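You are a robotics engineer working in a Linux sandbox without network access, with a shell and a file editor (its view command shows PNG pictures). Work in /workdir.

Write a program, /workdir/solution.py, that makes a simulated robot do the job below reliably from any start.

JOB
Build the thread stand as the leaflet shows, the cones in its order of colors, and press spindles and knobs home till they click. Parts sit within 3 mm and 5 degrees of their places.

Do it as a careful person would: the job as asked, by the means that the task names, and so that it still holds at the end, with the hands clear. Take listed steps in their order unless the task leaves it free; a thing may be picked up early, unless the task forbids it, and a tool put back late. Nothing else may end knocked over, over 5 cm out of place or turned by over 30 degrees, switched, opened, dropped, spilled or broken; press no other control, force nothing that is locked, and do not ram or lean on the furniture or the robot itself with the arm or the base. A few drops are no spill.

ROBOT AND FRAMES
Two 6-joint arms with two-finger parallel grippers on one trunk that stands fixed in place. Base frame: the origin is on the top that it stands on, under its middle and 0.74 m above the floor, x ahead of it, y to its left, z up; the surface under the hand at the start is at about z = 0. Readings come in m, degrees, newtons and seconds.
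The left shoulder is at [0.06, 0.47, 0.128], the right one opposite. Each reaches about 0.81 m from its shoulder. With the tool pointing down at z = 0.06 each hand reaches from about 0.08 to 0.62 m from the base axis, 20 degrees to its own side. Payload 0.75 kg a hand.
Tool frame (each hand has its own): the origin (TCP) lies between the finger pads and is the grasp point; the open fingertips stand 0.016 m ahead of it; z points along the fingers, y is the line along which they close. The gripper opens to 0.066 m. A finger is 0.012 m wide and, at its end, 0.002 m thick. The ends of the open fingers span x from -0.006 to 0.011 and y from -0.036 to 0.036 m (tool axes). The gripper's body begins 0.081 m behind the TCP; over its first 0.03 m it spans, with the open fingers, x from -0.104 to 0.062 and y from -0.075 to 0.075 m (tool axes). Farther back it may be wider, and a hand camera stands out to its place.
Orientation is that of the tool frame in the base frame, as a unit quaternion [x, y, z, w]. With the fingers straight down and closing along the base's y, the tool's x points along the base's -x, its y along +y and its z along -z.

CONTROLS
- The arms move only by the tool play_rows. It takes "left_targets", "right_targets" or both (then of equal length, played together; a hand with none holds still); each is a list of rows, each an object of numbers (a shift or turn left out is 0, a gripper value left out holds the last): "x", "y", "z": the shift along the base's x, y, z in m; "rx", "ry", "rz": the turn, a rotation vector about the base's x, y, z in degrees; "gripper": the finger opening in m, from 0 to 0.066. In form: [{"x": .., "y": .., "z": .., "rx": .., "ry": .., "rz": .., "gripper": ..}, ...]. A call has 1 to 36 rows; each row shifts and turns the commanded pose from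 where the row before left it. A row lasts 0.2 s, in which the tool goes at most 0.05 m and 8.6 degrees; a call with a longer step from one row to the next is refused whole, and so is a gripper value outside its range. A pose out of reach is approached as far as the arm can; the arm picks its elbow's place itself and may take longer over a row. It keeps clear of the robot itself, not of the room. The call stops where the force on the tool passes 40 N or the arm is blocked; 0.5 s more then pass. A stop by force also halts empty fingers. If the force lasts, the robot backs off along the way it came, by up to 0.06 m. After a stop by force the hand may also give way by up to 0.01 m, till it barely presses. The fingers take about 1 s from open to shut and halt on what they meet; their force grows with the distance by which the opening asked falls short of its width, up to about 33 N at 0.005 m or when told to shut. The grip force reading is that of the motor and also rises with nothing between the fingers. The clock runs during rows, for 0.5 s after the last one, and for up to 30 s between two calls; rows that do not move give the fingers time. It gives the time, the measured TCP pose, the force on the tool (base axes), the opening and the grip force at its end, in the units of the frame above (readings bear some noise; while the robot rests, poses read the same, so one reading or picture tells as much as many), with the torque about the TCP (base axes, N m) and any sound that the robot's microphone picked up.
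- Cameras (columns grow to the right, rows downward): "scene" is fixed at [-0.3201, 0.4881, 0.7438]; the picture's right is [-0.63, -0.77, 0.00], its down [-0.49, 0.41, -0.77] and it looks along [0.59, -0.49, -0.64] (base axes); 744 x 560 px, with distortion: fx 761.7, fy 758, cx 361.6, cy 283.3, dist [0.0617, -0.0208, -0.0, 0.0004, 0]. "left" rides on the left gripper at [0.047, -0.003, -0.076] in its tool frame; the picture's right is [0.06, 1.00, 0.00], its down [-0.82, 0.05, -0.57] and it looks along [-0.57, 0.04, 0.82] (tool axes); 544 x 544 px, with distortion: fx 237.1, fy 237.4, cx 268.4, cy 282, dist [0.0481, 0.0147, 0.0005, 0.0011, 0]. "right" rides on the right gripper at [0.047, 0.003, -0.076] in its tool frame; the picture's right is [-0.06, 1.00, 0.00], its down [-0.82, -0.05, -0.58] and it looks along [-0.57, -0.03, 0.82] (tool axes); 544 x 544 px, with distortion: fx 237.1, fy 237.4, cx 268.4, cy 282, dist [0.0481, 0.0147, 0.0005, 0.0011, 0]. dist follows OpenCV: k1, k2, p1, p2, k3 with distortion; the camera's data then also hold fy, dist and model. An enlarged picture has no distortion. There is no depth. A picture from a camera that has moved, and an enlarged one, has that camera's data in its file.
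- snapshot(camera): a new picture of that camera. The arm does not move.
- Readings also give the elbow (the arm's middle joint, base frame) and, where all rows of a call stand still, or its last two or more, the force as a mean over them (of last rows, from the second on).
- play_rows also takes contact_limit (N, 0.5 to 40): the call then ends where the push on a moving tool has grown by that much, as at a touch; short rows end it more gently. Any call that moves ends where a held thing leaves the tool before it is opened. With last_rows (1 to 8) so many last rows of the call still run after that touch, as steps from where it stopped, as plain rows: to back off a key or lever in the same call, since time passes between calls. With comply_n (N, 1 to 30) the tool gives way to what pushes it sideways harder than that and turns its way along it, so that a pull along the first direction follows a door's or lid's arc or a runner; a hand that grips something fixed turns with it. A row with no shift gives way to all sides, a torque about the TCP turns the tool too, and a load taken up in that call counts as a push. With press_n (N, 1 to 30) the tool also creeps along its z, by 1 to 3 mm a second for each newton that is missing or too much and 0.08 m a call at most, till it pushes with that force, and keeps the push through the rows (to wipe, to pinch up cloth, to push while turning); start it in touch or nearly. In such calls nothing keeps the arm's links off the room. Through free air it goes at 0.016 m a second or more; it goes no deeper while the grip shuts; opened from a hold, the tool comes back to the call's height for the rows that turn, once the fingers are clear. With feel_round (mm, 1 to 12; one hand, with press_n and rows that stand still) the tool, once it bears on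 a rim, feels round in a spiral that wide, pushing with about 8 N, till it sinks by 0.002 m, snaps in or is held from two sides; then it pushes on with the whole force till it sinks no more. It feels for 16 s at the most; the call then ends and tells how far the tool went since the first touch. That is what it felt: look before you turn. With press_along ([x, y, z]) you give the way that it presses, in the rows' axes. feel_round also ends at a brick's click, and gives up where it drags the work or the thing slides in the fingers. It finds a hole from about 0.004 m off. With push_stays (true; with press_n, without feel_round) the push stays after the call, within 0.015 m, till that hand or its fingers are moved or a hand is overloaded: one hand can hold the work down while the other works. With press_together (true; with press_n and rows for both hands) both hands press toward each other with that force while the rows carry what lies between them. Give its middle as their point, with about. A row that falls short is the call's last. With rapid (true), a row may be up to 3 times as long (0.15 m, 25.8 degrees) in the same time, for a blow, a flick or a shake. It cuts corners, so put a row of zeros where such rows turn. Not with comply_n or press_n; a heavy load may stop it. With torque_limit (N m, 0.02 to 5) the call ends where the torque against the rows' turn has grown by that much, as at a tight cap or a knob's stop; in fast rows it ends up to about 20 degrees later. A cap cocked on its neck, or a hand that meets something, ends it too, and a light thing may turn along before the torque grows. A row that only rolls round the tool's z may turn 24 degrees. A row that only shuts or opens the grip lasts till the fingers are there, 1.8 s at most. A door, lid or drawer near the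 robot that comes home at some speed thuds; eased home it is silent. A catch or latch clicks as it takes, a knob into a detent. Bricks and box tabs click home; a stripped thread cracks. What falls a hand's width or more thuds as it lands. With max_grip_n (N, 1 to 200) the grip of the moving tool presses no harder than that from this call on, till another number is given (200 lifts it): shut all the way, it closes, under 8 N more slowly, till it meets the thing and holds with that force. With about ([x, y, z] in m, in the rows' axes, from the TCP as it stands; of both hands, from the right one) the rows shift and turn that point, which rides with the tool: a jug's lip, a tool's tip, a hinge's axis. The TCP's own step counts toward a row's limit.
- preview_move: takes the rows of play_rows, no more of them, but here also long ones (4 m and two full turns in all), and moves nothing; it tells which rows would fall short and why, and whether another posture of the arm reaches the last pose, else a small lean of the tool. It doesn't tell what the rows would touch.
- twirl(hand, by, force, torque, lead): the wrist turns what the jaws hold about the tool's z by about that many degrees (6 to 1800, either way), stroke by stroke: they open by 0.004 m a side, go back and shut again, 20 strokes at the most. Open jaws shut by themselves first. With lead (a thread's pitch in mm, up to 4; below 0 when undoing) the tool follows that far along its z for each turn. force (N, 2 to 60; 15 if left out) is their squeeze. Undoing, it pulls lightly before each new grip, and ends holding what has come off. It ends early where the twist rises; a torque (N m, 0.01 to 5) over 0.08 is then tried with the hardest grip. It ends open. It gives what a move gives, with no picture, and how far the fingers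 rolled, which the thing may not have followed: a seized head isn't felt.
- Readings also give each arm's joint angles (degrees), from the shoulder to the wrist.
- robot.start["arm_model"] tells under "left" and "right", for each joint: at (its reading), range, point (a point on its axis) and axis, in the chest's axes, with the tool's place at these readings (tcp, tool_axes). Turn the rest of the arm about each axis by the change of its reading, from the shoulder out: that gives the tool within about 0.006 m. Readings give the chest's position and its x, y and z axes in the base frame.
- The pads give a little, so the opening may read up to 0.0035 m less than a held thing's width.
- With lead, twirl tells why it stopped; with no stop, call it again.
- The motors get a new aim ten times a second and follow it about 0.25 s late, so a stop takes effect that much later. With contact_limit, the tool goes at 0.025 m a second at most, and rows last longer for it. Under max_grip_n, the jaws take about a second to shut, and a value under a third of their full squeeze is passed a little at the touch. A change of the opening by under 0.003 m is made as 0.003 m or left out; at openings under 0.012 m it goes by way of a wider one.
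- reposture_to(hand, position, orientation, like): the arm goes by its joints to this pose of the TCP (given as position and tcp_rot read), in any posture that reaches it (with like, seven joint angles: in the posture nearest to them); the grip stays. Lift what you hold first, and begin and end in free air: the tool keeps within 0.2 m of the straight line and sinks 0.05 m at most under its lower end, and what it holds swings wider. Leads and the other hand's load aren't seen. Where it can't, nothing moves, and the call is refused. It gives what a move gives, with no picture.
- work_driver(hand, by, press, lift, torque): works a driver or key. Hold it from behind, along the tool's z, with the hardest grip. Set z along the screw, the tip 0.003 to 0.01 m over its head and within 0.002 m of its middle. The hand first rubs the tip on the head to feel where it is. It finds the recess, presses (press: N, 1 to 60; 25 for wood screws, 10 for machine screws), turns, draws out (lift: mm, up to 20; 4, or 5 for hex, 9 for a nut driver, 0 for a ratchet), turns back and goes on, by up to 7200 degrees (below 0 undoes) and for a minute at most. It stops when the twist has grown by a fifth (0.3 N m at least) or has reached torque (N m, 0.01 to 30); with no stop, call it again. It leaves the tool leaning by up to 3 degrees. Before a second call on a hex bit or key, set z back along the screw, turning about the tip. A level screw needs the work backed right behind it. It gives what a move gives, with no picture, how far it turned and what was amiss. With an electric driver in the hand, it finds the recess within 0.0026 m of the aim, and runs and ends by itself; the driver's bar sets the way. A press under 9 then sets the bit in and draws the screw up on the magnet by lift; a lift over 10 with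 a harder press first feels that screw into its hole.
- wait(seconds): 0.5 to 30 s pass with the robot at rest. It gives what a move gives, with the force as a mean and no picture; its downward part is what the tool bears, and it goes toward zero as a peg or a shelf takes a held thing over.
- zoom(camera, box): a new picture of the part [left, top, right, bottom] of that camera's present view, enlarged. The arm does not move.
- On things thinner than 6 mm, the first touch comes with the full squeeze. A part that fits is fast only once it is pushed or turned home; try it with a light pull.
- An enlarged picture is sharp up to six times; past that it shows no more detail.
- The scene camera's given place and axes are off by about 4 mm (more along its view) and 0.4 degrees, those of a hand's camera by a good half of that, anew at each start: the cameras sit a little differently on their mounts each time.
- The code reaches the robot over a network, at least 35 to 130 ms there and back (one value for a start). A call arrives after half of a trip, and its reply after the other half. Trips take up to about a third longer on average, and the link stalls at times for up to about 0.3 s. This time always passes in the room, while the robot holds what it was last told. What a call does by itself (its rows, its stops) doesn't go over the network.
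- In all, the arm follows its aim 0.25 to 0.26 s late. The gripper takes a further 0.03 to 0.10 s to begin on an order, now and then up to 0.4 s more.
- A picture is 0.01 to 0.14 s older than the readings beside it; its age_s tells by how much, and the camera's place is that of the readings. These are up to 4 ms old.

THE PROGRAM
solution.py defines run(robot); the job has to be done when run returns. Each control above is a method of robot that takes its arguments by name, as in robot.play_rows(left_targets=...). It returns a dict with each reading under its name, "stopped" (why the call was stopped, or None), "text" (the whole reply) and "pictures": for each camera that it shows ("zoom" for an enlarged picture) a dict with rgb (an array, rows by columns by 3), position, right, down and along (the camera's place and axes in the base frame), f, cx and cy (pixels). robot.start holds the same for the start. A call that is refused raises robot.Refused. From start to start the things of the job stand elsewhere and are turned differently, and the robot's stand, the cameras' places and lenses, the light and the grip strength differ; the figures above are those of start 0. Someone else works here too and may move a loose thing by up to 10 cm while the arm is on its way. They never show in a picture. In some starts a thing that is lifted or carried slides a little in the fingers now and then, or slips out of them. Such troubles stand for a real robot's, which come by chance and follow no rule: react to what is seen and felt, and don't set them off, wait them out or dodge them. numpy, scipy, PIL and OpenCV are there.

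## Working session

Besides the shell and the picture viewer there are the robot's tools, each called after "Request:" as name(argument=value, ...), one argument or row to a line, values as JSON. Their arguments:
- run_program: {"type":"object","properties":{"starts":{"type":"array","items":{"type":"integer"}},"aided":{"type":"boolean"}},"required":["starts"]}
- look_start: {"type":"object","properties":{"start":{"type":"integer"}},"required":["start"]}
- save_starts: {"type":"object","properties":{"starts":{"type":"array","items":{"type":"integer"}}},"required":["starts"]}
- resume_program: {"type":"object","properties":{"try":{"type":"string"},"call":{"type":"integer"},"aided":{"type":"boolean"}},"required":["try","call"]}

Start 0 reads:
t: 0.0
left_position: [0.3732, 0.1883, 0.2138]
left_tcp_rot: [0.003, 1.0, 0.007, -0.008]
left_ft_force: [-0.1, -0.1, -0.3]
left_moment: [-0.04, 0.02, 0.04]
left_grip_width: 0.0659
left_finger_force: 0.0
left_joint angles: [42.0, 13.0, 0.0, 75.8, 0.0, 92.5, 41.7]
left_elbow: [0.1529, 0.386, 0.4071]
right_position: [0.2713, -0.0961, 0.267]
right_tcp_rot: [-0.003, 1.0, -0.009, -0.005]
right_ft_force: [-0.1, -0.6, 1.0]
right_moment: [0.02, -0.01, -0.01]
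right_grip_width: 0.0659
right_finger_force: 0.1
right_joint angles: [60.5, 16.3, 0.0, 60.7, 0.0, 104.1, 60.1]
right_elbow: [0.129, -0.347, 0.3992]
chest position: [0.0002, 0.0, 0.128]
chest axes: [[1.0, -0.0004, 0.0], [0.0004, 1.0, 0.0], [0.0, 0.0, 1.0]]
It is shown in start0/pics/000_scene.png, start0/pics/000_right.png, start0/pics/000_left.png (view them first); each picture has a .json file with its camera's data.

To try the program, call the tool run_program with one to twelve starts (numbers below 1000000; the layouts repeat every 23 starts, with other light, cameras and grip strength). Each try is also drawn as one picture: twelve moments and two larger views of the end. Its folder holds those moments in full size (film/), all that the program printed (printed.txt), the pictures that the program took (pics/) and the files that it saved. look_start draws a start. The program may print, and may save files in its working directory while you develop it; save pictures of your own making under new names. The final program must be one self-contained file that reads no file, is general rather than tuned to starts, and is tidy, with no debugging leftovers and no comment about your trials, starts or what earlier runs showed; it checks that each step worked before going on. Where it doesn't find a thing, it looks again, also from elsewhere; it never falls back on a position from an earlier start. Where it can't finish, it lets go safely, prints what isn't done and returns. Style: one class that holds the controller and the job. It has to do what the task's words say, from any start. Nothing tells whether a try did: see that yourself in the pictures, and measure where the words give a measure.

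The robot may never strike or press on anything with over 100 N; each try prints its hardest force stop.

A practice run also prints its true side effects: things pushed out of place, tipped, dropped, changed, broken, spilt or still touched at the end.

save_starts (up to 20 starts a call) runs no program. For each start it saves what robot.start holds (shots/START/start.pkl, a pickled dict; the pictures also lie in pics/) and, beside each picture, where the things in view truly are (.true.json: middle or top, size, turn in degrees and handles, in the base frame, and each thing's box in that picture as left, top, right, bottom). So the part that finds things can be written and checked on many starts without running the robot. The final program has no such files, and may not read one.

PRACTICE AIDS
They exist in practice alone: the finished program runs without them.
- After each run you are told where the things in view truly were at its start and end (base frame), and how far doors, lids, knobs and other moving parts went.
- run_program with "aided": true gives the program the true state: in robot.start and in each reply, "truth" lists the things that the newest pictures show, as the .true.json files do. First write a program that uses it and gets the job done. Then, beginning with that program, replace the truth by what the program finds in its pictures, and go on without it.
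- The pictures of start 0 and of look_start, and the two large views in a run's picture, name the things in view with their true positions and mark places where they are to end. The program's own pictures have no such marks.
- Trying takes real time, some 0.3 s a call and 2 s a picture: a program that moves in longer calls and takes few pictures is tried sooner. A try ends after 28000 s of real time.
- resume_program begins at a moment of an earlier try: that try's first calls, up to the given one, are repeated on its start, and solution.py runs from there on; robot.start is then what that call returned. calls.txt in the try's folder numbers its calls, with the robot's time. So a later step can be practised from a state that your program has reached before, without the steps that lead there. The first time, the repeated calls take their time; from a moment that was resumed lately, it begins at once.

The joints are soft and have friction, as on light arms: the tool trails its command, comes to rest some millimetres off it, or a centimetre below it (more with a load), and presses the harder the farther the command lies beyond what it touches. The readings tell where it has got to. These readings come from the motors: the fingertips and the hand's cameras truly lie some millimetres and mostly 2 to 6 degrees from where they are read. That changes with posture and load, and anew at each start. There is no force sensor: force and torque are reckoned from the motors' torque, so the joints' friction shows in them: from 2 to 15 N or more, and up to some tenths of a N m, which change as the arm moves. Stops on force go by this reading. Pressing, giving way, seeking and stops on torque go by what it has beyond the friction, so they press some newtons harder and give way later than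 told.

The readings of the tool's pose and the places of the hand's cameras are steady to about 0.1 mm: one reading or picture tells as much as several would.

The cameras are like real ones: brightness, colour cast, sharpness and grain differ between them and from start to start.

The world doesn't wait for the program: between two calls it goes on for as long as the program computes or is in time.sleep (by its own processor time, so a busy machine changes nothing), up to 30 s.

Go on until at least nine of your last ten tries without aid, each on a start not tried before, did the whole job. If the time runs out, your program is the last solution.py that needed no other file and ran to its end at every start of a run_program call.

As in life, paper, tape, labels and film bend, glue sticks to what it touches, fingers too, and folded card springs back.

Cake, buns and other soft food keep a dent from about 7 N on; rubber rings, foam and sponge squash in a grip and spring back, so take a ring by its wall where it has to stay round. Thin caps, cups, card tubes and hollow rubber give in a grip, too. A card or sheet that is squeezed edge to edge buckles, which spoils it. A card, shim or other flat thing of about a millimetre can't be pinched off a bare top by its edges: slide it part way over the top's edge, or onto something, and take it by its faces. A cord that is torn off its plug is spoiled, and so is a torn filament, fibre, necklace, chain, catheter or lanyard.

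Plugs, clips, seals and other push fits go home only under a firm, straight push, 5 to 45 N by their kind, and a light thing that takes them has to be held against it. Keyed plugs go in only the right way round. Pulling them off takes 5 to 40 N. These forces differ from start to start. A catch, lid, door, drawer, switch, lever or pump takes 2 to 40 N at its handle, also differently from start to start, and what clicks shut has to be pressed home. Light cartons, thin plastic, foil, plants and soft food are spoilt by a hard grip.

```bash
cd /workdir; ls -laR . | head -50; nproc; free -g; python3 -c "import numpy, scipy, cv2, PIL; print(numpy.__version__, scipy.__version__, cv2.__version__, PIL.__version__)"; python3 --version; pip list 2>/dev/null
```

```text
.:
total 16
drwxr-xr-x  4 agent agent 4096 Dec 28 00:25 .
drwxr-xr-x 22 root  root  4096 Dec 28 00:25 ..
drwxr-xr-x  2 agent agent 4096 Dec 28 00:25 pics
drwxr-xr-x  3 agent agent 4096 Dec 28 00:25 start0

./pics:
total 8
drwxr-xr-x 2 agent agent 4096 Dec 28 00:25 .
drwxr-xr-x 4 agent agent 4096 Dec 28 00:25 ..

./start0:
total 12
drwxr-xr-x 3 agent agent 4096 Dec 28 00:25 .
drwxr-xr-x 4 agent agent 4096 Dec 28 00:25 ..
drwxr-xr-x 2 agent agent 4096 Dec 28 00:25 pics

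./start0/pics:
total 1440
drwxr-xr-x 2 agent agent   4096 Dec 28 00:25 .
drwxr-xr-x 3 agent agent   4096 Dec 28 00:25 ..
-rw-r--r-- 1 agent agent    274 Jan  1  1970 000_left.json
-rw-r--r-- 1 agent agent 369680 Jan  1  1970 000_left.png
-rw-r--r-- 1 agent agent    275 Jan  1  1970 000_right.json
-rw-r--r-- 1 agent agent 408493 Jan  1  1970 000_right.png
-rw-r--r-- 1 agent agent    276 Jan  1  1970 000_scene.json
-rw-r--r-- 1 agent agent 667801 Jan  1  1970 000_scene.png
2
               total        used        free      shared  buff/cache   available
Mem:               3           0           3           0           0           3
Swap:              0           0           0
2.3.5 1.16.1 4.12.0 12.3.0
Python 3.13.15
```

View /workdir/start0/pics/000_scene.png

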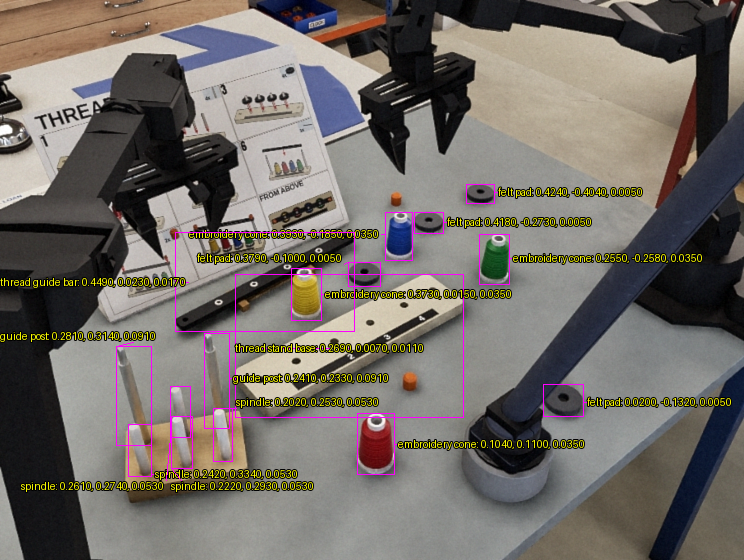

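View /workdir/start0/pics/000_right.png

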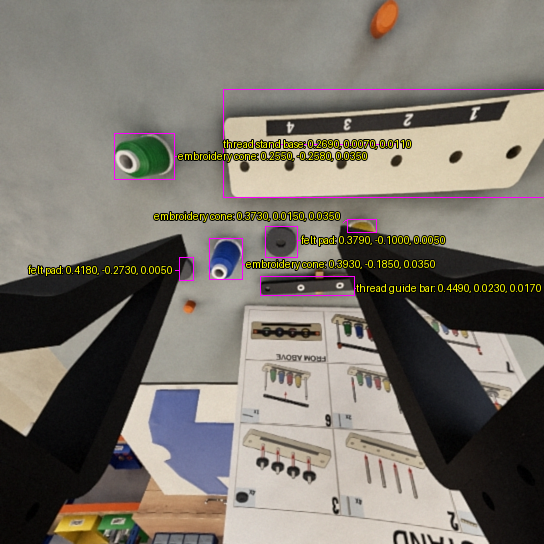

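View /workdir/start0/pics/000_left.png

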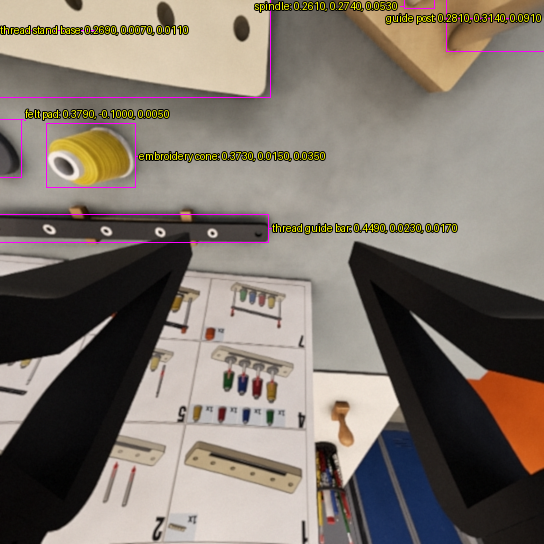

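Request:
save_starts(
  starts=[0,1,2,3,4,5,6,7,8,9,10,11],
)

```text
shots/0: start.pkl, pics/000_scene.true.json, pics/000_right.true.json, pics/000_left.true.json
shots/1: start.pkl, pics/000_scene.true.json, pics/000_right.true.json, pics/000_left.true.json
shots/2: start.pkl, pics/000_scene.true.json, pics/000_right.true.json, pics/000_left.true.json
shots/3: start.pkl, pics/000_scene.true.json, pics/000_right.true.json, pics/000_left.true.json
shots/4: start.pkl, pics/000_scene.true.json, pics/000_right.true.json, pics/000_left.true.json
shots/5: start.pkl, pics/000_scene.true.json, pics/000_right.true.json, pics/000_left.true.json
shots/6: start.pkl, pics/000_scene.true.json, pics/000_right.true.json, pics/000_left.true.json
shots/7: start.pkl, pics/000_scene.true.json, pics/000_right.true.json, pics/000_left.true.json
shots/8: start.pkl, pics/000_scene.true.json, pics/000_right.true.json, pics/000_left.true.json
shots/9: start.pkl, pics/000_scene.true.json, pics/000_right.true.json, pics/000_left.true.json
shots/10: start.pkl, pics/000_scene.true.json, pics/000_right.true.json, pics/000_left.true.json
shots/11: start.pkl, pics/000_scene.true.json, pics/000_right.true.json, pics/000_left.true.json
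```

```bash
cd /workdir; cat start0/pics/*.json; ls -R shots | head -40
```

```text
{"position": [0.3274, 0.1841, 0.2907], "right": [-0.0555, 0.9984, 0.0154], "down": [0.8258, 0.0372, 0.5627], "along": [0.5612, 0.044, -0.8265], "f": 237.1, "cx": 268.4, "cy": 282.0, "fy": 237.4, "dist": [0.0481, 0.0147, 0.0005, 0.0011, 0], "model": "radial", "age_s": 0.022}{"position": [0.2243, -0.093, 0.3424], "right": [0.0532, 0.9984, -0.0175], "down": [0.8223, -0.0339, 0.568], "along": [0.5665, -0.0446, -0.8228], "f": 237.1, "cx": 268.4, "cy": 282.0, "fy": 237.4, "dist": [0.0481, 0.0147, 0.0005, 0.0011, 0], "model": "radial", "age_s": 0.03}{"position": [-0.3201, 0.4881, 0.7438], "right": [-0.6346, -0.7728, 0.0], "down": [-0.4937, 0.4054, -0.7693], "along": [0.5945, -0.4883, -0.6388], "f": 761.7, "cx": 361.6, "cy": 283.3, "fy": 758.0, "dist": [0.0617, -0.0208, -0.0, 0.0004, 0], "model": "radial", "age_s": 0.074}shots:
0
1
10
11
2
3
4
5
6
7
8
9

shots/0:
pics
start.pkl

shots/0/pics:
000_left.json
000_left.png
000_left.true.json
000_right.json
000_right.png
000_right.true.json
000_scene.json
000_scene.png
000_scene.true.json

shots/1:
pics
start.pkl

shots/1/pics:
000_left.json
000_left.png
000_left.true.json
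000_right.json
000_right.png
000_right.true.json
```

```bash
cd /workdir; python3 -m json.tool shots/0/pics/000_scene.true.json | tr -d ' \n' | sed 's/},{/},\n{/g'; echo; python3 -c "
import pickle
s=pickle.load(open('shots/0/start.pkl','rb'))
for k,v in s.items():
    if k=='pictures':
        for c,p in v.items(): print(c,{a:(b.shape if a=='rgb' else b) for a,b in p.items()})
    else: print(k,repr(v))
"
```

```text
{"time_s":0.0,"things":[{"name":"threadstandbase","centre":[0.269,0.007,0.011],"size":[0.336,0.084,0.021],"yaw":-92.0,"tilt":0,"foot_top_z":[0.0,0.021],"box":[235,274,463,417]},
{"name":"feltpad","centre":[0.379,-0.1,0.005],"size":[0.048,0.048,0.01],"yaw":95.0,"tilt":0,"foot_top_z":[0.0,0.01],"box":[348,262,380,286]},
{"name":"embroiderycone","centre":[0.373,0.015,0.035],"size":[0.044,0.042,0.07],"yaw":2.0,"tilt":0,"foot_top_z":[0.0,0.07],"box":[291,268,321,320]},
{"name":"feltpad","centre":[0.424,-0.404,0.005],"size":[0.048,0.048,0.01],"yaw":-24.0,"tilt":0,"foot_top_z":[0.0,0.01],"box":[466,184,494,203]},
{"name":"embroiderycone","centre":[0.104,0.11,0.035],"size":[0.044,0.042,0.07],"yaw":20.0,"tilt":0,"foot_top_z":[0.0,0.07],"box":[357,413,394,474]},
{"name":"feltpad","centre":[0.418,-0.273,0.005],"size":[0.048,0.048,0.01],"yaw":145.0,"tilt":0,"foot_top_z":[0.0,0.01],"box":[414,212,443,233]},
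{"name":"embroiderycone","centre":[0.393,-0.185,0.035],"size":[0.044,0.042,0.07],"yaw":-100.0,"tilt":0,"foot_top_z":[0.0,0.07],"box":[385,212,412,260]},
{"name":"feltpad","centre":[0.02,-0.132,0.005],"size":[0.048,0.048,0.01],"yaw":139.0,"tilt":0,"foot_top_z":[0.0,0.01],"box":[543,384,583,416]},
{"name":"embroiderycone","centre":[0.255,-0.258,0.035],"size":[0.044,0.042,0.07],"yaw":167.0,"tilt":0,"foot_top_z":[0.0,0.07],"box":[479,234,509,284]},
{"name":"threadguidebar","centre":[0.449,0.023,0.017],"size":[0.32,0.022,0.009],"yaw":-87.0,"tilt":0,"foot_top_z":[0.012,0.021],"box":[175,232,354,331]},
{"name":"guidepost","centre":[0.281,0.314,0.091],"size":[0.012,0.012,0.171],"yaw":-117.0,"tilt":0,"foot_top_z":[0.005,0.176],"box":[116,346,151,445]},
{"name":"guidepost","centre":[0.241,0.233,0.091],"size":[0.012,0.012,0.171],"yaw":-117.0,"tilt":0,"foot_top_z":[0.005,0.176],"box":[204,333,229,428]},
{"name":"spindle","centre":[0.242,0.334,0.053],"size":[0.012,0.012,0.096],"yaw":-117.0,"tilt":0,"foot_top_z":[0.005,0.101],"box":[128,424,151,476]},
{"name":"spindle","centre":[0.222,0.293,0.053],"size":[0.012,0.012,0.096],"yaw":-117.0,"tilt":0,"foot_top_z":[0.005,0.101],"box":[171,416,192,468]},
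{"name":"spindle","centre":[0.202,0.253,0.053],"size":[0.012,0.012,0.096],"yaw":-117.0,"tilt":0,"foot_top_z":[0.005,0.101],"box":[213,408,232,461]},
{"name":"spindle","centre":[0.261,0.274,0.053],"size":[0.012,0.012,0.096],"yaw":-117.0,"tilt":0,"foot_top_z":[0.005,0.101],"box":[170,386,190,437]}]}
stopped None
text 't: 0.0\nleft_position: [0.3732, 0.1883, 0.2138]\nleft_tcp_rot: [0.003, 1.0, 0.007, -0.008]\nleft_ft_force: [-0.1, -0.1, -0.3]\nleft_moment: [-0.04, 0.02, 0.04]\nleft_grip_width: 0.0659\nleft_finger_force: 0.0\nleft_joint angles: [42.0, 13.0, 0.0, 75.8, 0.0, 92.5, 41.7]\nleft_elbow: [0.1529, 0.386, 0.4071]\nright_position: [0.2713, -0.0961, 0.267]\nright_tcp_rot: [-0.003, 1.0, -0.009, -0.005]\nright_ft_force: [-0.1, -0.6, 1.0]\nright_moment: [0.02, -0.01, -0.01]\nright_grip_width: 0.0659\nright_finger_force: 0.1\nright_joint angles: [60.5, 16.3, 0.0, 60.7, 0.0, 104.1, 60.1]\nright_elbow: [0.129, -0.347, 0.3992]\nchest position: [0.0002, 0.0, 0.128]\nchest axes: [[1.0, -0.0004, 0.0], [0.0004, 1.0, 0.0], [0.0, 0.0, 1.0]]'
t 0.0
left_position [0.3732, 0.1883, 0.2138]
left_tcp_rot [0.003, 1.0, 0.007, -0.008]
left_ft_force [-0.1, -0.1, -0.3]
left_moment [-0.04, 0.02, 0.04]
left_grip_width 0.0659
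left_finger_force 0.0
left_joint angles [42.0, 13.0, 0.0, 75.8, 0.0, 92.5, 41.7]
left_elbow [0.1529, 0.386, 0.4071]
right_position [0.2713, -0.0961, 0.267]
right_tcp_rot [-0.003, 1.0, -0.009, -0.005]
right_ft_force [-0.1, -0.6, 1.0]
right_moment [0.02, -0.01, -0.01]
right_grip_width 0.0659
right_finger_force 0.1
right_joint angles [60.5, 16.3, 0.0, 60.7, 0.0, 104.1, 60.1]
right_elbow [0.129, -0.347, 0.3992]
chest position [0.0002, 0.0, 0.128]
chest axes [[1.0, -0.0004, 0.0], [0.0004, 1.0, 0.0], [0.0, 0.0, 1.0]]
scene {'position': array([-0.3201,  0.4881,  0.7438]), 'right': array([-0.6346, -0.7728,  0.    ]), 'down': array([-0.4937,  0.4054, -0.7693]), 'along': array([ 0.5945, -0.4883, -0.6388]), 'f': 761.7, 'cx': 361.6, 'cy': 283.3, 'fy': 758.0, 'dist': array([ 0.0617, -0.0208, -0.    ,  0.0004,  0.    ]), 'model': 'radial', 'age_s': 0.074, 'rgb': (560, 744, 3)}
right {'position': array([ 0.2243, -0.093 ,  0.3424]), 'right': array([ 0.0532,  0.9984, -0.0175]), 'down': array([ 0.8223, -0.0339,  0.568 ]), 'along': array([ 0.5665, -0.0446, -0.8228]), 'f': 237.1, 'cx': 268.4, 'cy': 282.0, 'fy': 237.4, 'dist': array([0.0481, 0.0147, 0.0005, 0.0011, 0.    ]), 'model': 'radial', 'age_s': 0.03, 'rgb': (544, 544, 3)}
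left {'position': array([0.3274, 0.1841, 0.2907]), 'right': array([-0.0555,  0.9984,  0.0154]), 'down': array([0.8258, 0.0372, 0.5627]), 'along': array([ 0.5612,  0.044 , -0.8265]), 'f': 237.1, 'cx': 268.4, 'cy': 282.0, 'fy': 237.4, 'dist': array([0.0481, 0.0147, 0.0005, 0.0011, 0.    ]), 'model': 'radial', 'age_s': 0.022, 'rgb': (544, 544, 3)}
arm_model {'left': {'at': [41.96, 12.97, 0.0, 75.8, 0.02, 92.48, 41.68], 'range': [[-175.0, 175.0], [-104.0, 70.0], [0.0, 0.0], [2.0, 178.0], [-175.0, 175.0], [-105.0, 126.0], [-175.0, 175.0]], 'point': [[0.06, 0.47, -0.048], [0.06, 0.47, 0.0], [0.06, 0.47, 0.0], [0.1532, 0.3862, 0.279], [0.3019, 0.2525, 0.2833], [0.3763, 0.1856, 0.2855], [0.3745, 0.1871, 0.1807]], 'axis': [[0.0, 0.0, -1.0], [0.6686, 0.7436, 0.0], [0.0, 0.0, 0.0], [0.6686, 0.7436, 0.0], [-0.7434, 0.6685, -0.0215], [0.6686, 0.7436, -0.0003], [0.0165, -0.0144, 0.9998]], 'slides': [False, False, False, False, False, False, False], 'tcp': [0.373, 0.1885, 0.0858], 'tool_axes': [[-0.9999, 0.0041, 0.0157], [0.0043, 0.9999, 0.0143], [-0.0157, 0.0144, -0.9998]]}, 'right': {'at': [60.52, 16.28, 0.0, 60.72, 0.04, 104.15, 60.1], 'range': [[-175.0, 175.0], [-104.0, 70.0], [0.0, 0.0], [2.0, 178.0], [-175.0, 175.0], [-105.0, 126.0], [-175.0, 175.0]], 'point': [[0.06, -0.47, -0.048], [0.06, -0.47, 0.0], [0.06, -0.47, 0.0], [0.1295, -0.347, 0.2713], [0.2254, -0.1774, 0.3163], [0.2734, -0.0925, 0.3388], [0.2723, -0.0943, 0.234]], 'axis': [[0.0, 0.0, 1.0], [-0.8705, 0.4921, 0.0], [0.0, 0.0, 0.0], [-0.8705, 0.4921, 0.0], [0.4795, 0.8482, 0.2249], [-0.8706, 0.492, 0.0007], [-0.0105, -0.0172, -0.9998]], 'slides': [False, False, False, False, False, False, False], 'tcp': [0.2714, -0.096, 0.1391], 'tool_axes': [[-0.9999, -0.0066, 0.0098], [-0.0068, 0.9998, -0.0171], [-0.0097, -0.0172, -0.9998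]]}}
```

Request:
save_starts(
  starts=[12,13,14,15,16,17,18,19,20,21,22],
)

```text
shots/12: start.pkl, pics/000_scene.true.json, pics/000_right.true.json, pics/000_left.true.json
shots/13: start.pkl, pics/000_scene.true.json, pics/000_right.true.json, pics/000_left.true.json
shots/14: start.pkl, pics/000_scene.true.json, pics/000_right.true.json, pics/000_left.true.json
shots/15: start.pkl, pics/000_scene.true.json, pics/000_right.true.json, pics/000_left.true.json
shots/16: start.pkl, pics/000_scene.true.json, pics/000_right.true.json, pics/000_left.true.json
shots/17: start.pkl, pics/000_scene.true.json, pics/000_right.true.json, pics/000_left.true.json
shots/18: start.pkl, pics/000_scene.true.json, pics/000_right.true.json, pics/000_left.true.json
shots/19: start.pkl, pics/000_scene.true.json, pics/000_right.true.json, pics/000_left.true.json
shots/20: start.pkl, pics/000_scene.true.json, pics/000_right.true.json, pics/000_left.true.json
shots/21: start.pkl, pics/000_scene.true.json, pics/000_right.true.json, pics/000_left.true.json
shots/22: start.pkl, pics/000_scene.true.json, pics/000_right.true.json, pics/000_left.true.json
```

```bash
cd /workdir; mkdir -p tmp; cat > tmp/mont.py <<'E'
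import cv2, numpy as np, sys
def mont(files, cols, out, scale=1.0, labels=None):
    ims=[cv2.imread(f) if isinstance(f,str) else f for f in files]
    h=max(i.shape[0] for i in ims); w=max(i.shape[1] for i in ims)
    rows=(len(ims)+cols-1)//cols
    M=np.zeros((rows*h,cols*w,3),np.uint8)
    for k,i in enumerate(ims):
        r,c=divmod(k,cols); i=i.copy()
        if labels: cv2.putText(i,str(labels[k]),(5,20),0,0.7,(0,255,255),2)
        M[r*h:r*h+i.shape[0],c*w:c*w+i.shape[1]]=i
    if scale!=1: M=cv2.resize(M,None,fx=scale,fy=scale,interpolation=cv2.INTER_AREA if scale<1 else cv2.INTER_CUBIC)
    cv2.imwrite(out,M)
E
python3 -c "
import sys; sys.path.insert(0,'tmp')
from mont import *
for j in range(4):
    ids=list(range(j*6,min(23,j*6+6)))
    mont([f'shots/{i}/pics/000_scene.png' for i in ids],3,f'tmp/m{j}.png',0.9,ids)
"
```

```text
(no output)
```

View /workdir/tmp/m0.png

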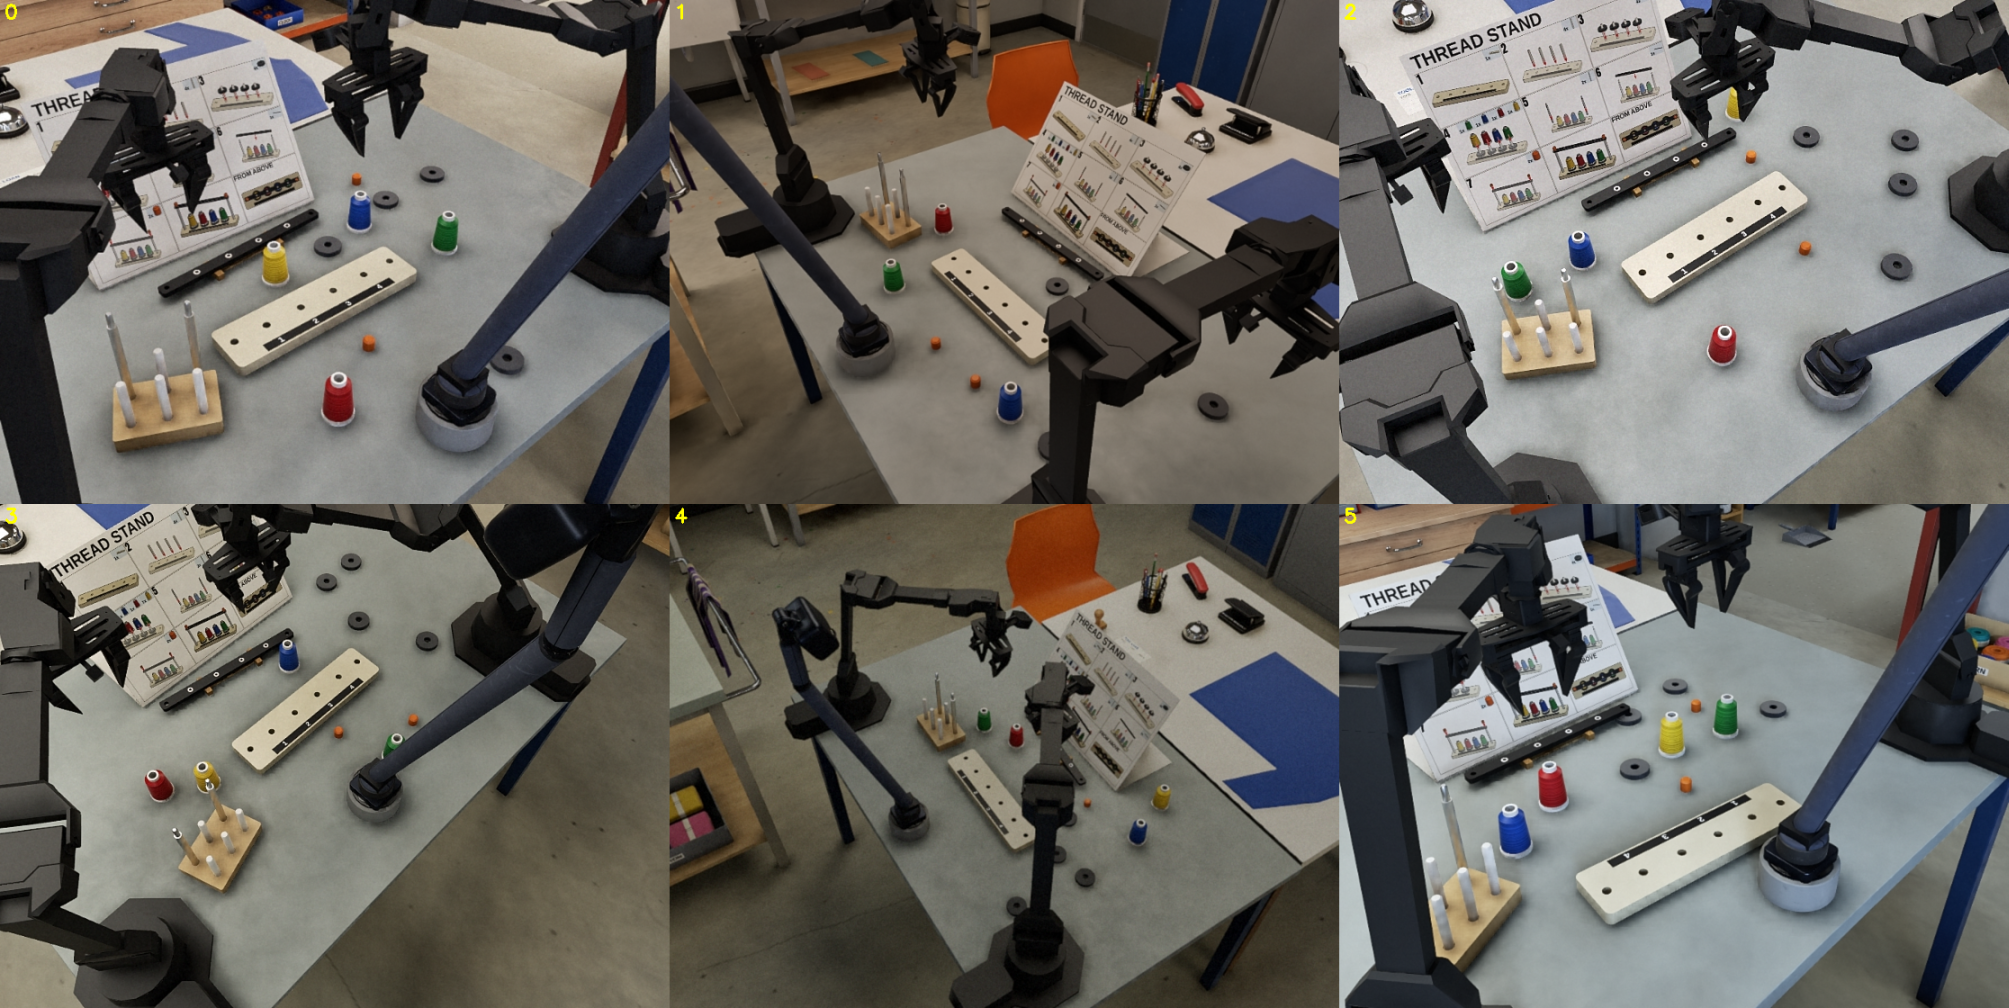

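View /workdir/tmp/m1.png

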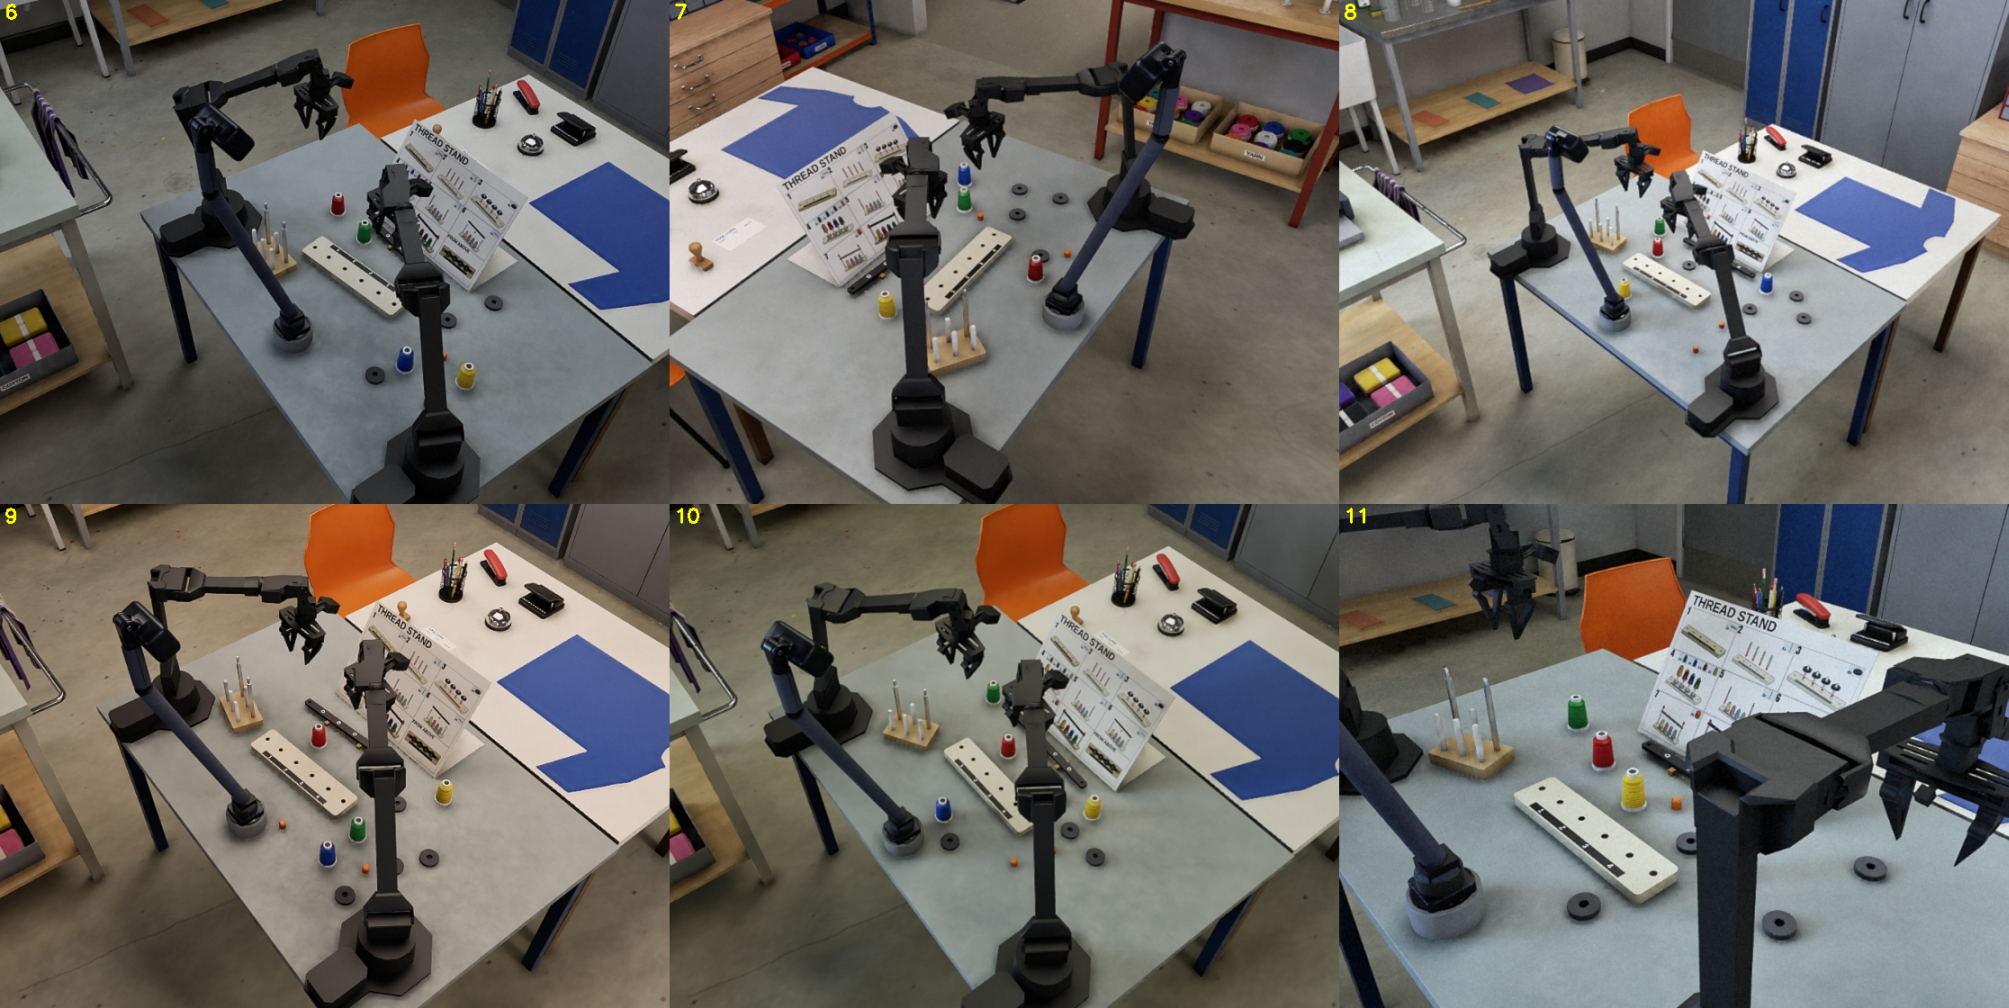

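View /workdir/tmp/m2.png

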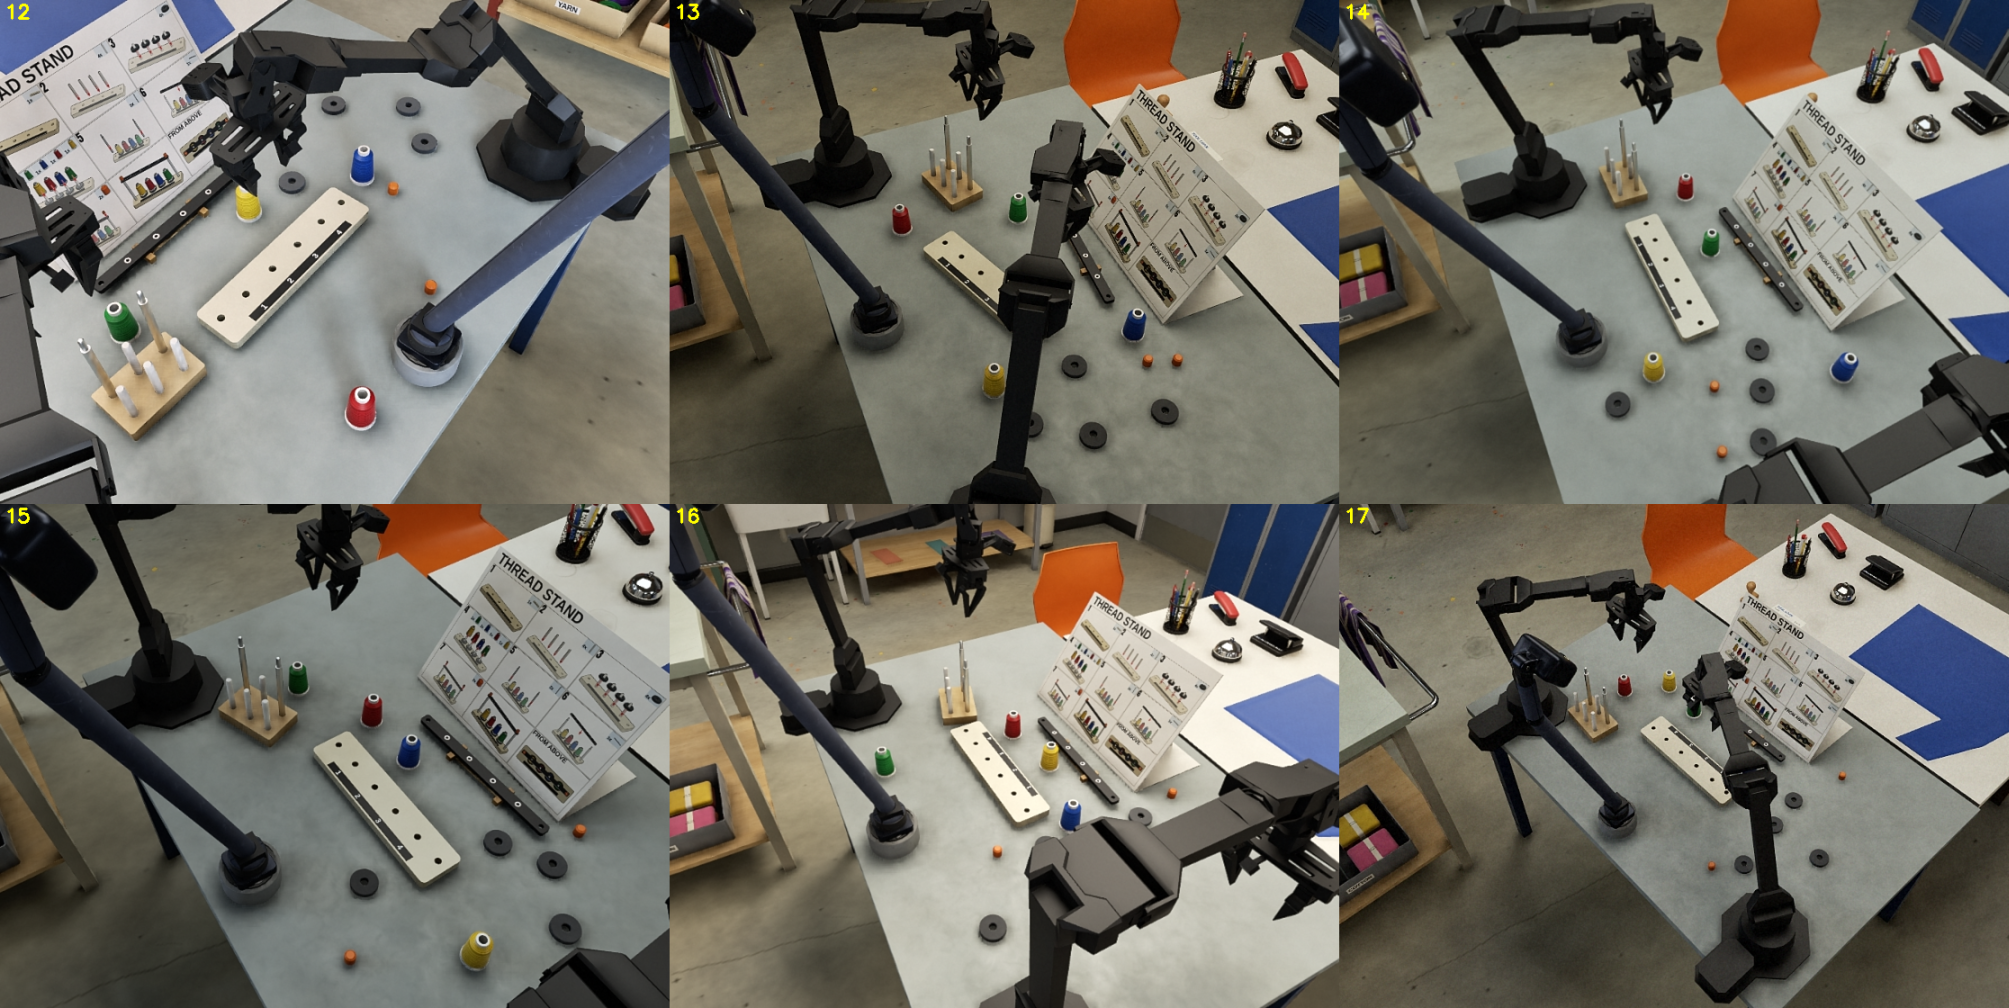

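```bash
cd /workdir; cat > tmp/truth.py <<'E'
import json,glob,numpy as np
def truth(i):
    out=[]
    for c in ('scene','left','right'):
        for t in json.load(open(f'/workdir/shots/{i}/pics/000_{c}.true.json'))['things']:
            if not any(o['name']==t['name'] and np.linalg.norm(np.subtract(o['centre'],t['centre']))<0.003 for o in out): out.append(t)
    return out
E
python3 -c "
import sys; sys.path.insert(0,'tmp')
from truth import *
import pickle
names={}
for i in range(23):
    T=truth(i)
    s=pickle.load(open(f'shots/{i}/start.pkl','rb'))
    d={}
    for t in T: d.setdefault(t['name'],[]).append(t); names.setdefault(t['name'],set()).add(tuple(t['size'])+tuple(t['foot_top_z']))
    f=lambda n:' '.join('(%d,%d%s)'%(t['centre'][0]*1000,t['centre'][1]*1000,',%d'%t['yaw'] if n in('thread stand base','thread guide bar') else '') for t in d.get(n,[]))
    print(i,'base',f('thread stand base'),'bar',f('thread guide bar'),'post',f('guide post'),'cone',f('embroidery cone'),'pad',f('felt pad'),[ (n,f(n)) for n in d if n not in ('thread stand base','thread guide bar','guide post','embroidery cone','felt pad','spindle')])
for n in names: print(n,names[n])
for i in range(23):
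    s=pickle.load(open(f'shots/{i}/start.pkl','rb'))
    print(i,s['chest position'],s['chest axes'][0],s['arm_model']['left']['point'][0],s['left_position'],s['right_position'],s['pictures']['scene']['position'],s['pictures']['scene']['f'],s['pictures']['left']['f'],s['pictures']['left']['rgb'].shape)
"
```

```text
0 base (269,7,-92) bar (449,23,-87) post (281,314) (241,233) cone (373,15) (104,110) (393,-185) (255,-258) pad (379,-100) (424,-404) (418,-273) (20,-132) []
1 base (262,-24,-87) bar (473,59,-86) post (227,373) (235,284) cone (328,-312) (309,249) (141,-249) (122,136) pad (400,-60) (159,-339) (445,-171) (425,-431) []
2 base (296,-18,-89) bar (466,-22,-92) post (319,344) (279,263) cone (507,-227) (123,105) (387,191) (396,303) pad (382,-292) (82,-218) (198,-353) (270,-433) []
3 base (224,-50,-90) bar (408,-1,-97) post (127,312) (156,227) cone (238,196) (287,268) (336,-103) (32,-91) pad (169,-354) (313,-292) (450,-412) (445,-325) []
4 base (218,-45,-91) bar (462,23,-97) post (250,288) (247,198) cone (578,-285) (381,90) (458,-337) (338,190) pad (347,-198) (100,-337) (261,-271) (280,-359) []
5 base (131,48,81) bar (475,29,-92) post (281,310) cone (331,-104) (357,120) (313,217) (305,-211) pad (476,-260) (457,-121) (330,-20) (290,-324) [('post knob', '(392,-229)')]
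6 base (249,77,101) bar (415,50,-90) post (114,306) (115,216) cone (271,-345) (366,324) (180,-229) (360,184) pad (501,-204) (360,-181) (102,-211) [('post knob', '(353,-125)')]
7 base (291,7,-90) bar (465,82,-94) post (193,276) (144,200) cone (360,234) (125,-76) (521,-311) (449,-211) pad (362,-373) (237,-401) (154,-151) (302,-268) []
8 base (252,25,-87) bar (470,-21,-88) post (267,389) (286,302) cone (106,72) (343,155) (459,-246) (440,244) pad (344,-270) (504,-338) (372,28) (431,-419) []
9 base (200,39,-83) bar (387,87,-81) post (222,367) (201,279) cone (445,-245) (302,104) (95,-213) (196,-202) pad (293,-358) (210,-324) (337,-189) (68,-316) []
10 base (274,0,-90) bar (471,5,-93) post (201,335) (247,258) cone (427,-223) (379,67) (119,-1) (471,257) pad (86,-77) (346,-230) (383,-138) (345,-326) []
11 base (245,-2,-90) bar (484,-15,-91) post (225,391) (257,307) cone (357,23) (395,159) (357,-212) (447,313) pad (145,-122) (513,-348) (353,-124) (322,-330) []
12 base (265,-3,-91) bar (465,64,-89) post (304,326) (301,236) cone (391,-49) (20,134) (287,-238) (380,243) pad (375,-146) (443,-356) (324,-443) (242,-375) []
13 base (239,10,-71) bar (463,30,-96) post (292,378) (312,290) cone (156,-213) (129,246) (455,-206) (383,178) pad (184,-307) (416,-378) (276,-369) (313,-231) []
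14 base (233,83,-91) bar (437,38,-88) post (270,430) (265,340) cone (106,-116) (376,289) (442,-272) (351,106) pad (231,-324) (280,-240) (318,-160) (17,-148) []
15 base (265,2,-89) bar (459,-38,-87) post (182,355) (214,271) cone (228,-298) (366,180) (367,59) (286,333) pad (152,-108) (439,-246) (391,-167) (376,-339) []
16 base (271,80,91) bar (453,30,-90) post (323,381) (297,295) cone (391,43) (369,183) (337,-129) (44,196) pad (480,-178) (90,-265) (350,-293) (264,-157) []
17 base (275,15,90) bar (465,0,-90) post (190,354) (183,264) cone (417,260) (306,336) (370,-121) (405,137) pad (392,-265) (155,-309) (296,-282) (310,-423) []
18 base (224,-50,-90) bar (408,-98,-94) post (233,334) (216,245) cone (35,125) (411,137) (47,-112) (306,-131) pad (195,-418) (199,-264) (393,-440) (336,-344) []
19 base (131,50,89) bar (400,86,-92) post (274,428) (251,341) cone (280,190) (352,325) (274,-272) (292,-27) pad (76,-258) (349,-120) (195,-225) (436,-283) []
20 base (143,34,-85) bar (434,-76,-91) post (302,334) (281,247) cone (280,-55) (261,106) (364,-126) (338,133) pad (363,-320) (64,-322) (254,-174) (272,-332) []
21 base (304,-22,-90) bar (466,35,-89) post (253,381) (238,292) cone (78,112) (302,203) (434,-232) (390,254) pad (138,-240) (405,-148) (255,-286) (363,-324) []
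22 base (196,39,117) bar (454,1,-88) post (299,354) (326,268) cone (379,67) (406,279) (94,-174) (122,309) pad (286,-424) (129,-297) (297,-340) (426,-211) []
thread stand base {(0.336, 0.084, 0.021, 0.0, 0.021)}
felt pad {(0.048, 0.048, 0.01, 0.0, 0.01)}
embroidery cone {(0.044, 0.042, 0.07, 0.0, 0.07)}
thread guide bar {(0.32, 0.022, 0.009, 0.012, 0.021)}
guide post {(0.012, 0.012, 0.171, 0.005, 0.176)}
spindle {(0.012, 0.012, 0.096, 0.005, 0.101)}
post knob {(0.018, 0.018, 0.02, 0.0, 0.02)}
0 [0.0002, 0.0, 0.128] [1.0, -0.0004, 0.0] [0.06, 0.47, -0.048] [0.3732, 0.1883, 0.2138] [0.2713, -0.0961, 0.267] [-0.3201  0.4881  0.7438] 761.7 237.1 (544, 544, 3)
1 [-0.0002, 0.0001, 0.1279] [1.0, 0.0, 0.0] [0.06, 0.47, -0.048] [0.3124, 0.2792, 0.3103] [0.3946, -0.4699, 0.202] [-0.1826 -0.6756  0.7885] 611.2 237.1 (544, 544, 3)
2 [-0.0003, -0.0001, 0.128] [1.0, -0.0004, 0.0] [0.06, 0.47, -0.048] [0.3966, 0.3939, 0.2692] [0.3477, -0.0476, 0.2123] [-0.1767  0.4095  0.9031] 726.6 237.1 (544, 544, 3)
3 [-0.0001, 0.0002, 0.128] [1.0, -0.0004, 0.0] [0.06, 0.47, -0.048] [0.3216, 0.2674, 0.2907] [0.3468, -0.0557, 0.2332] [-0.2449  0.3704  0.9469] 623.2 237.1 (544, 544, 3)
4 [0.0, -0.0001, 0.128] [1.0, -0.0004, 0.0] [0.06, 0.47, -0.048] [0.3649, 0.203, 0.2154] [0.3366, -0.1021, 0.2361] [-0.3534 -0.9668  1.4352] 761.7 237.1 (544, 544, 3)
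5 [0.0002, -0.0001, 0.1277] [1.0, -0.0004, 0.0] [0.06, 0.47, -0.048] [0.3203, 0.1494, 0.2145] [0.2664, -0.1101, 0.2724] [-0.3385  0.567   0.6416] 761.7 237.1 (544, 544, 3)
6 [0.0001, -0.0001, 0.1281] [1.0, -0.0004, 0.0] [0.06, 0.47, -0.048] [0.3053, 0.3534, 0.3156] [0.2868, -0.0048, 0.2128] [-0.5246 -0.9154  1.412 ] 761.7 237.1 (544, 544, 3)
7 [-0.0, -0.0, 0.128] [1.0, -0.0004, 0.0] [0.06, 0.47, -0.048] [0.3407, 0.0895, 0.2128] [0.3662, -0.1999, 0.2144] [-0.506   1.0382  1.2383] 761.7 237.1 (544, 544, 3)
8 [0.0001, 0.0, 0.1282] [1.0, 0.0, 0.0] [0.06, 0.47, -0.048] [0.2874, 0.2074, 0.2802] [0.2877, -0.0044, 0.2121] [-1.0182 -1.2406  1.5035] 761.7 237.1 (544, 544, 3)
9 [0.0001, -0.0, 0.1279] [1.0, -0.0004, 0.0] [0.06, 0.47, -0.048] [0.3447, 0.2358, 0.2148] [0.3507, -0.0278, 0.2125] [-0.4224 -0.91    1.4396] 761.7 237.1 (544, 544, 3)
10 [0.0001, 0.0002, 0.1279] [1.0, -0.0004, 0.0] [0.06, 0.47, -0.048] [0.3071, 0.1764, 0.2891] [0.3494, -0.0346, 0.2114] [-0.3804 -0.8689  1.4527] 761.7 237.1 (544, 544, 3)
11 [-0.0, -0.0, 0.128] [1.0, 0.0, 0.0] [0.06, 0.47, -0.048] [0.3272, 0.3323, 0.2479] [0.3947, -0.4697, 0.202] [-0.2318 -0.7122  0.6913] 742.4 237.1 (544, 544, 3)
12 [0.0, -0.0001, 0.1279] [1.0, -0.0004, 0.0] [0.06, 0.47, -0.048] [0.3035, 0.3245, 0.2591] [0.2867, -0.0026, 0.2118] [-0.1667  0.4563  0.8751] 728.7 237.1 (544, 544, 3)
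13 [-0.0, -0.0001, 0.128] [1.0, -0.0004, 0.0] [0.06, 0.47, -0.048] [0.3214, 0.2684, 0.268] [0.3476, -0.0528, 0.2133] [-0.1158 -0.8292  1.1038] 761.7 237.1 (544, 544, 3)
14 [0.0001, 0.0, 0.128] [1.0, 0.0, 0.0] [0.06, 0.47, -0.048] [0.3113, 0.3466, 0.2536] [0.3956, -0.469, 0.247] [-0.0466 -0.5132  0.9711] 575.6 237.1 (544, 544, 3)
15 [-0.0001, -0.0001, 0.1281] [1.0, 0.0, 0.0] [0.06, 0.47, -0.048] [0.344, 0.3188, 0.2362] [0.3944, -0.4693, 0.2018] [-0.1594 -0.4792  0.9718] 707.6 237.1 (544, 544, 3)
16 [0.0, 0.0, 0.1281] [1.0, 0.0, 0.0] [0.06, 0.47, -0.048] [0.298, 0.294, 0.316] [0.3945, -0.4703, 0.202] [-0.105  -0.6568  0.8099] 553.5 237.1 (544, 544, 3)
17 [-0.0001, 0.0001, 0.128] [1.0, -0.0004, 0.0] [0.06, 0.47, -0.048] [0.3037, 0.2882, 0.2514] [0.2868, -0.0161, 0.2132] [-0.52   -0.7633  1.5679] 761.7 237.1 (544, 544, 3)
18 [0.0001, 0.0001, 0.1278] [1.0, -0.0004, 0.0] [0.06, 0.47, -0.048] [0.3763, 0.1806, 0.2137] [0.3209, -0.1451, 0.2438] [ 0.0618 -0.9362  0.4821] 752.5 237.1 (544, 544, 3)
19 [0.0001, 0.0002, 0.1281] [1.0, 0.0, 0.0] [0.06, 0.47, -0.048] [0.3397, 0.4205, 0.3206] [0.3941, -0.4688, 0.2017] [-0.1894 -0.5281  0.9013] 578.4 237.1 (544, 544, 3)
20 [-0.0001, -0.0, 0.1281] [1.0, -0.0004, 0.0] [0.06, 0.47, -0.048] [0.306, 0.1773, 0.2495] [0.3461, -0.0619, 0.2389] [-0.0539 -0.7549  1.2071] 761.7 237.1 (544, 544, 3)
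21 [0.0, -0.0001, 0.1279] [1.0, -0.0004, 0.0] [0.06, 0.47, -0.048] [0.3906, 0.2704, 0.2345] [0.3453, -0.0651, 0.2125] [ 0.0571 -0.0452  1.0866] 626.7 237.1 (544, 544, 3)
22 [-0.0001, -0.0, 0.128] [1.0, 0.0, 0.0] [0.06, 0.47, -0.048] [0.3094, 0.3305, 0.2432] [0.3943, -0.4695, 0.202] [-0.159   0.4026  0.9118] 509.8 237.1 (544, 544, 3)
```

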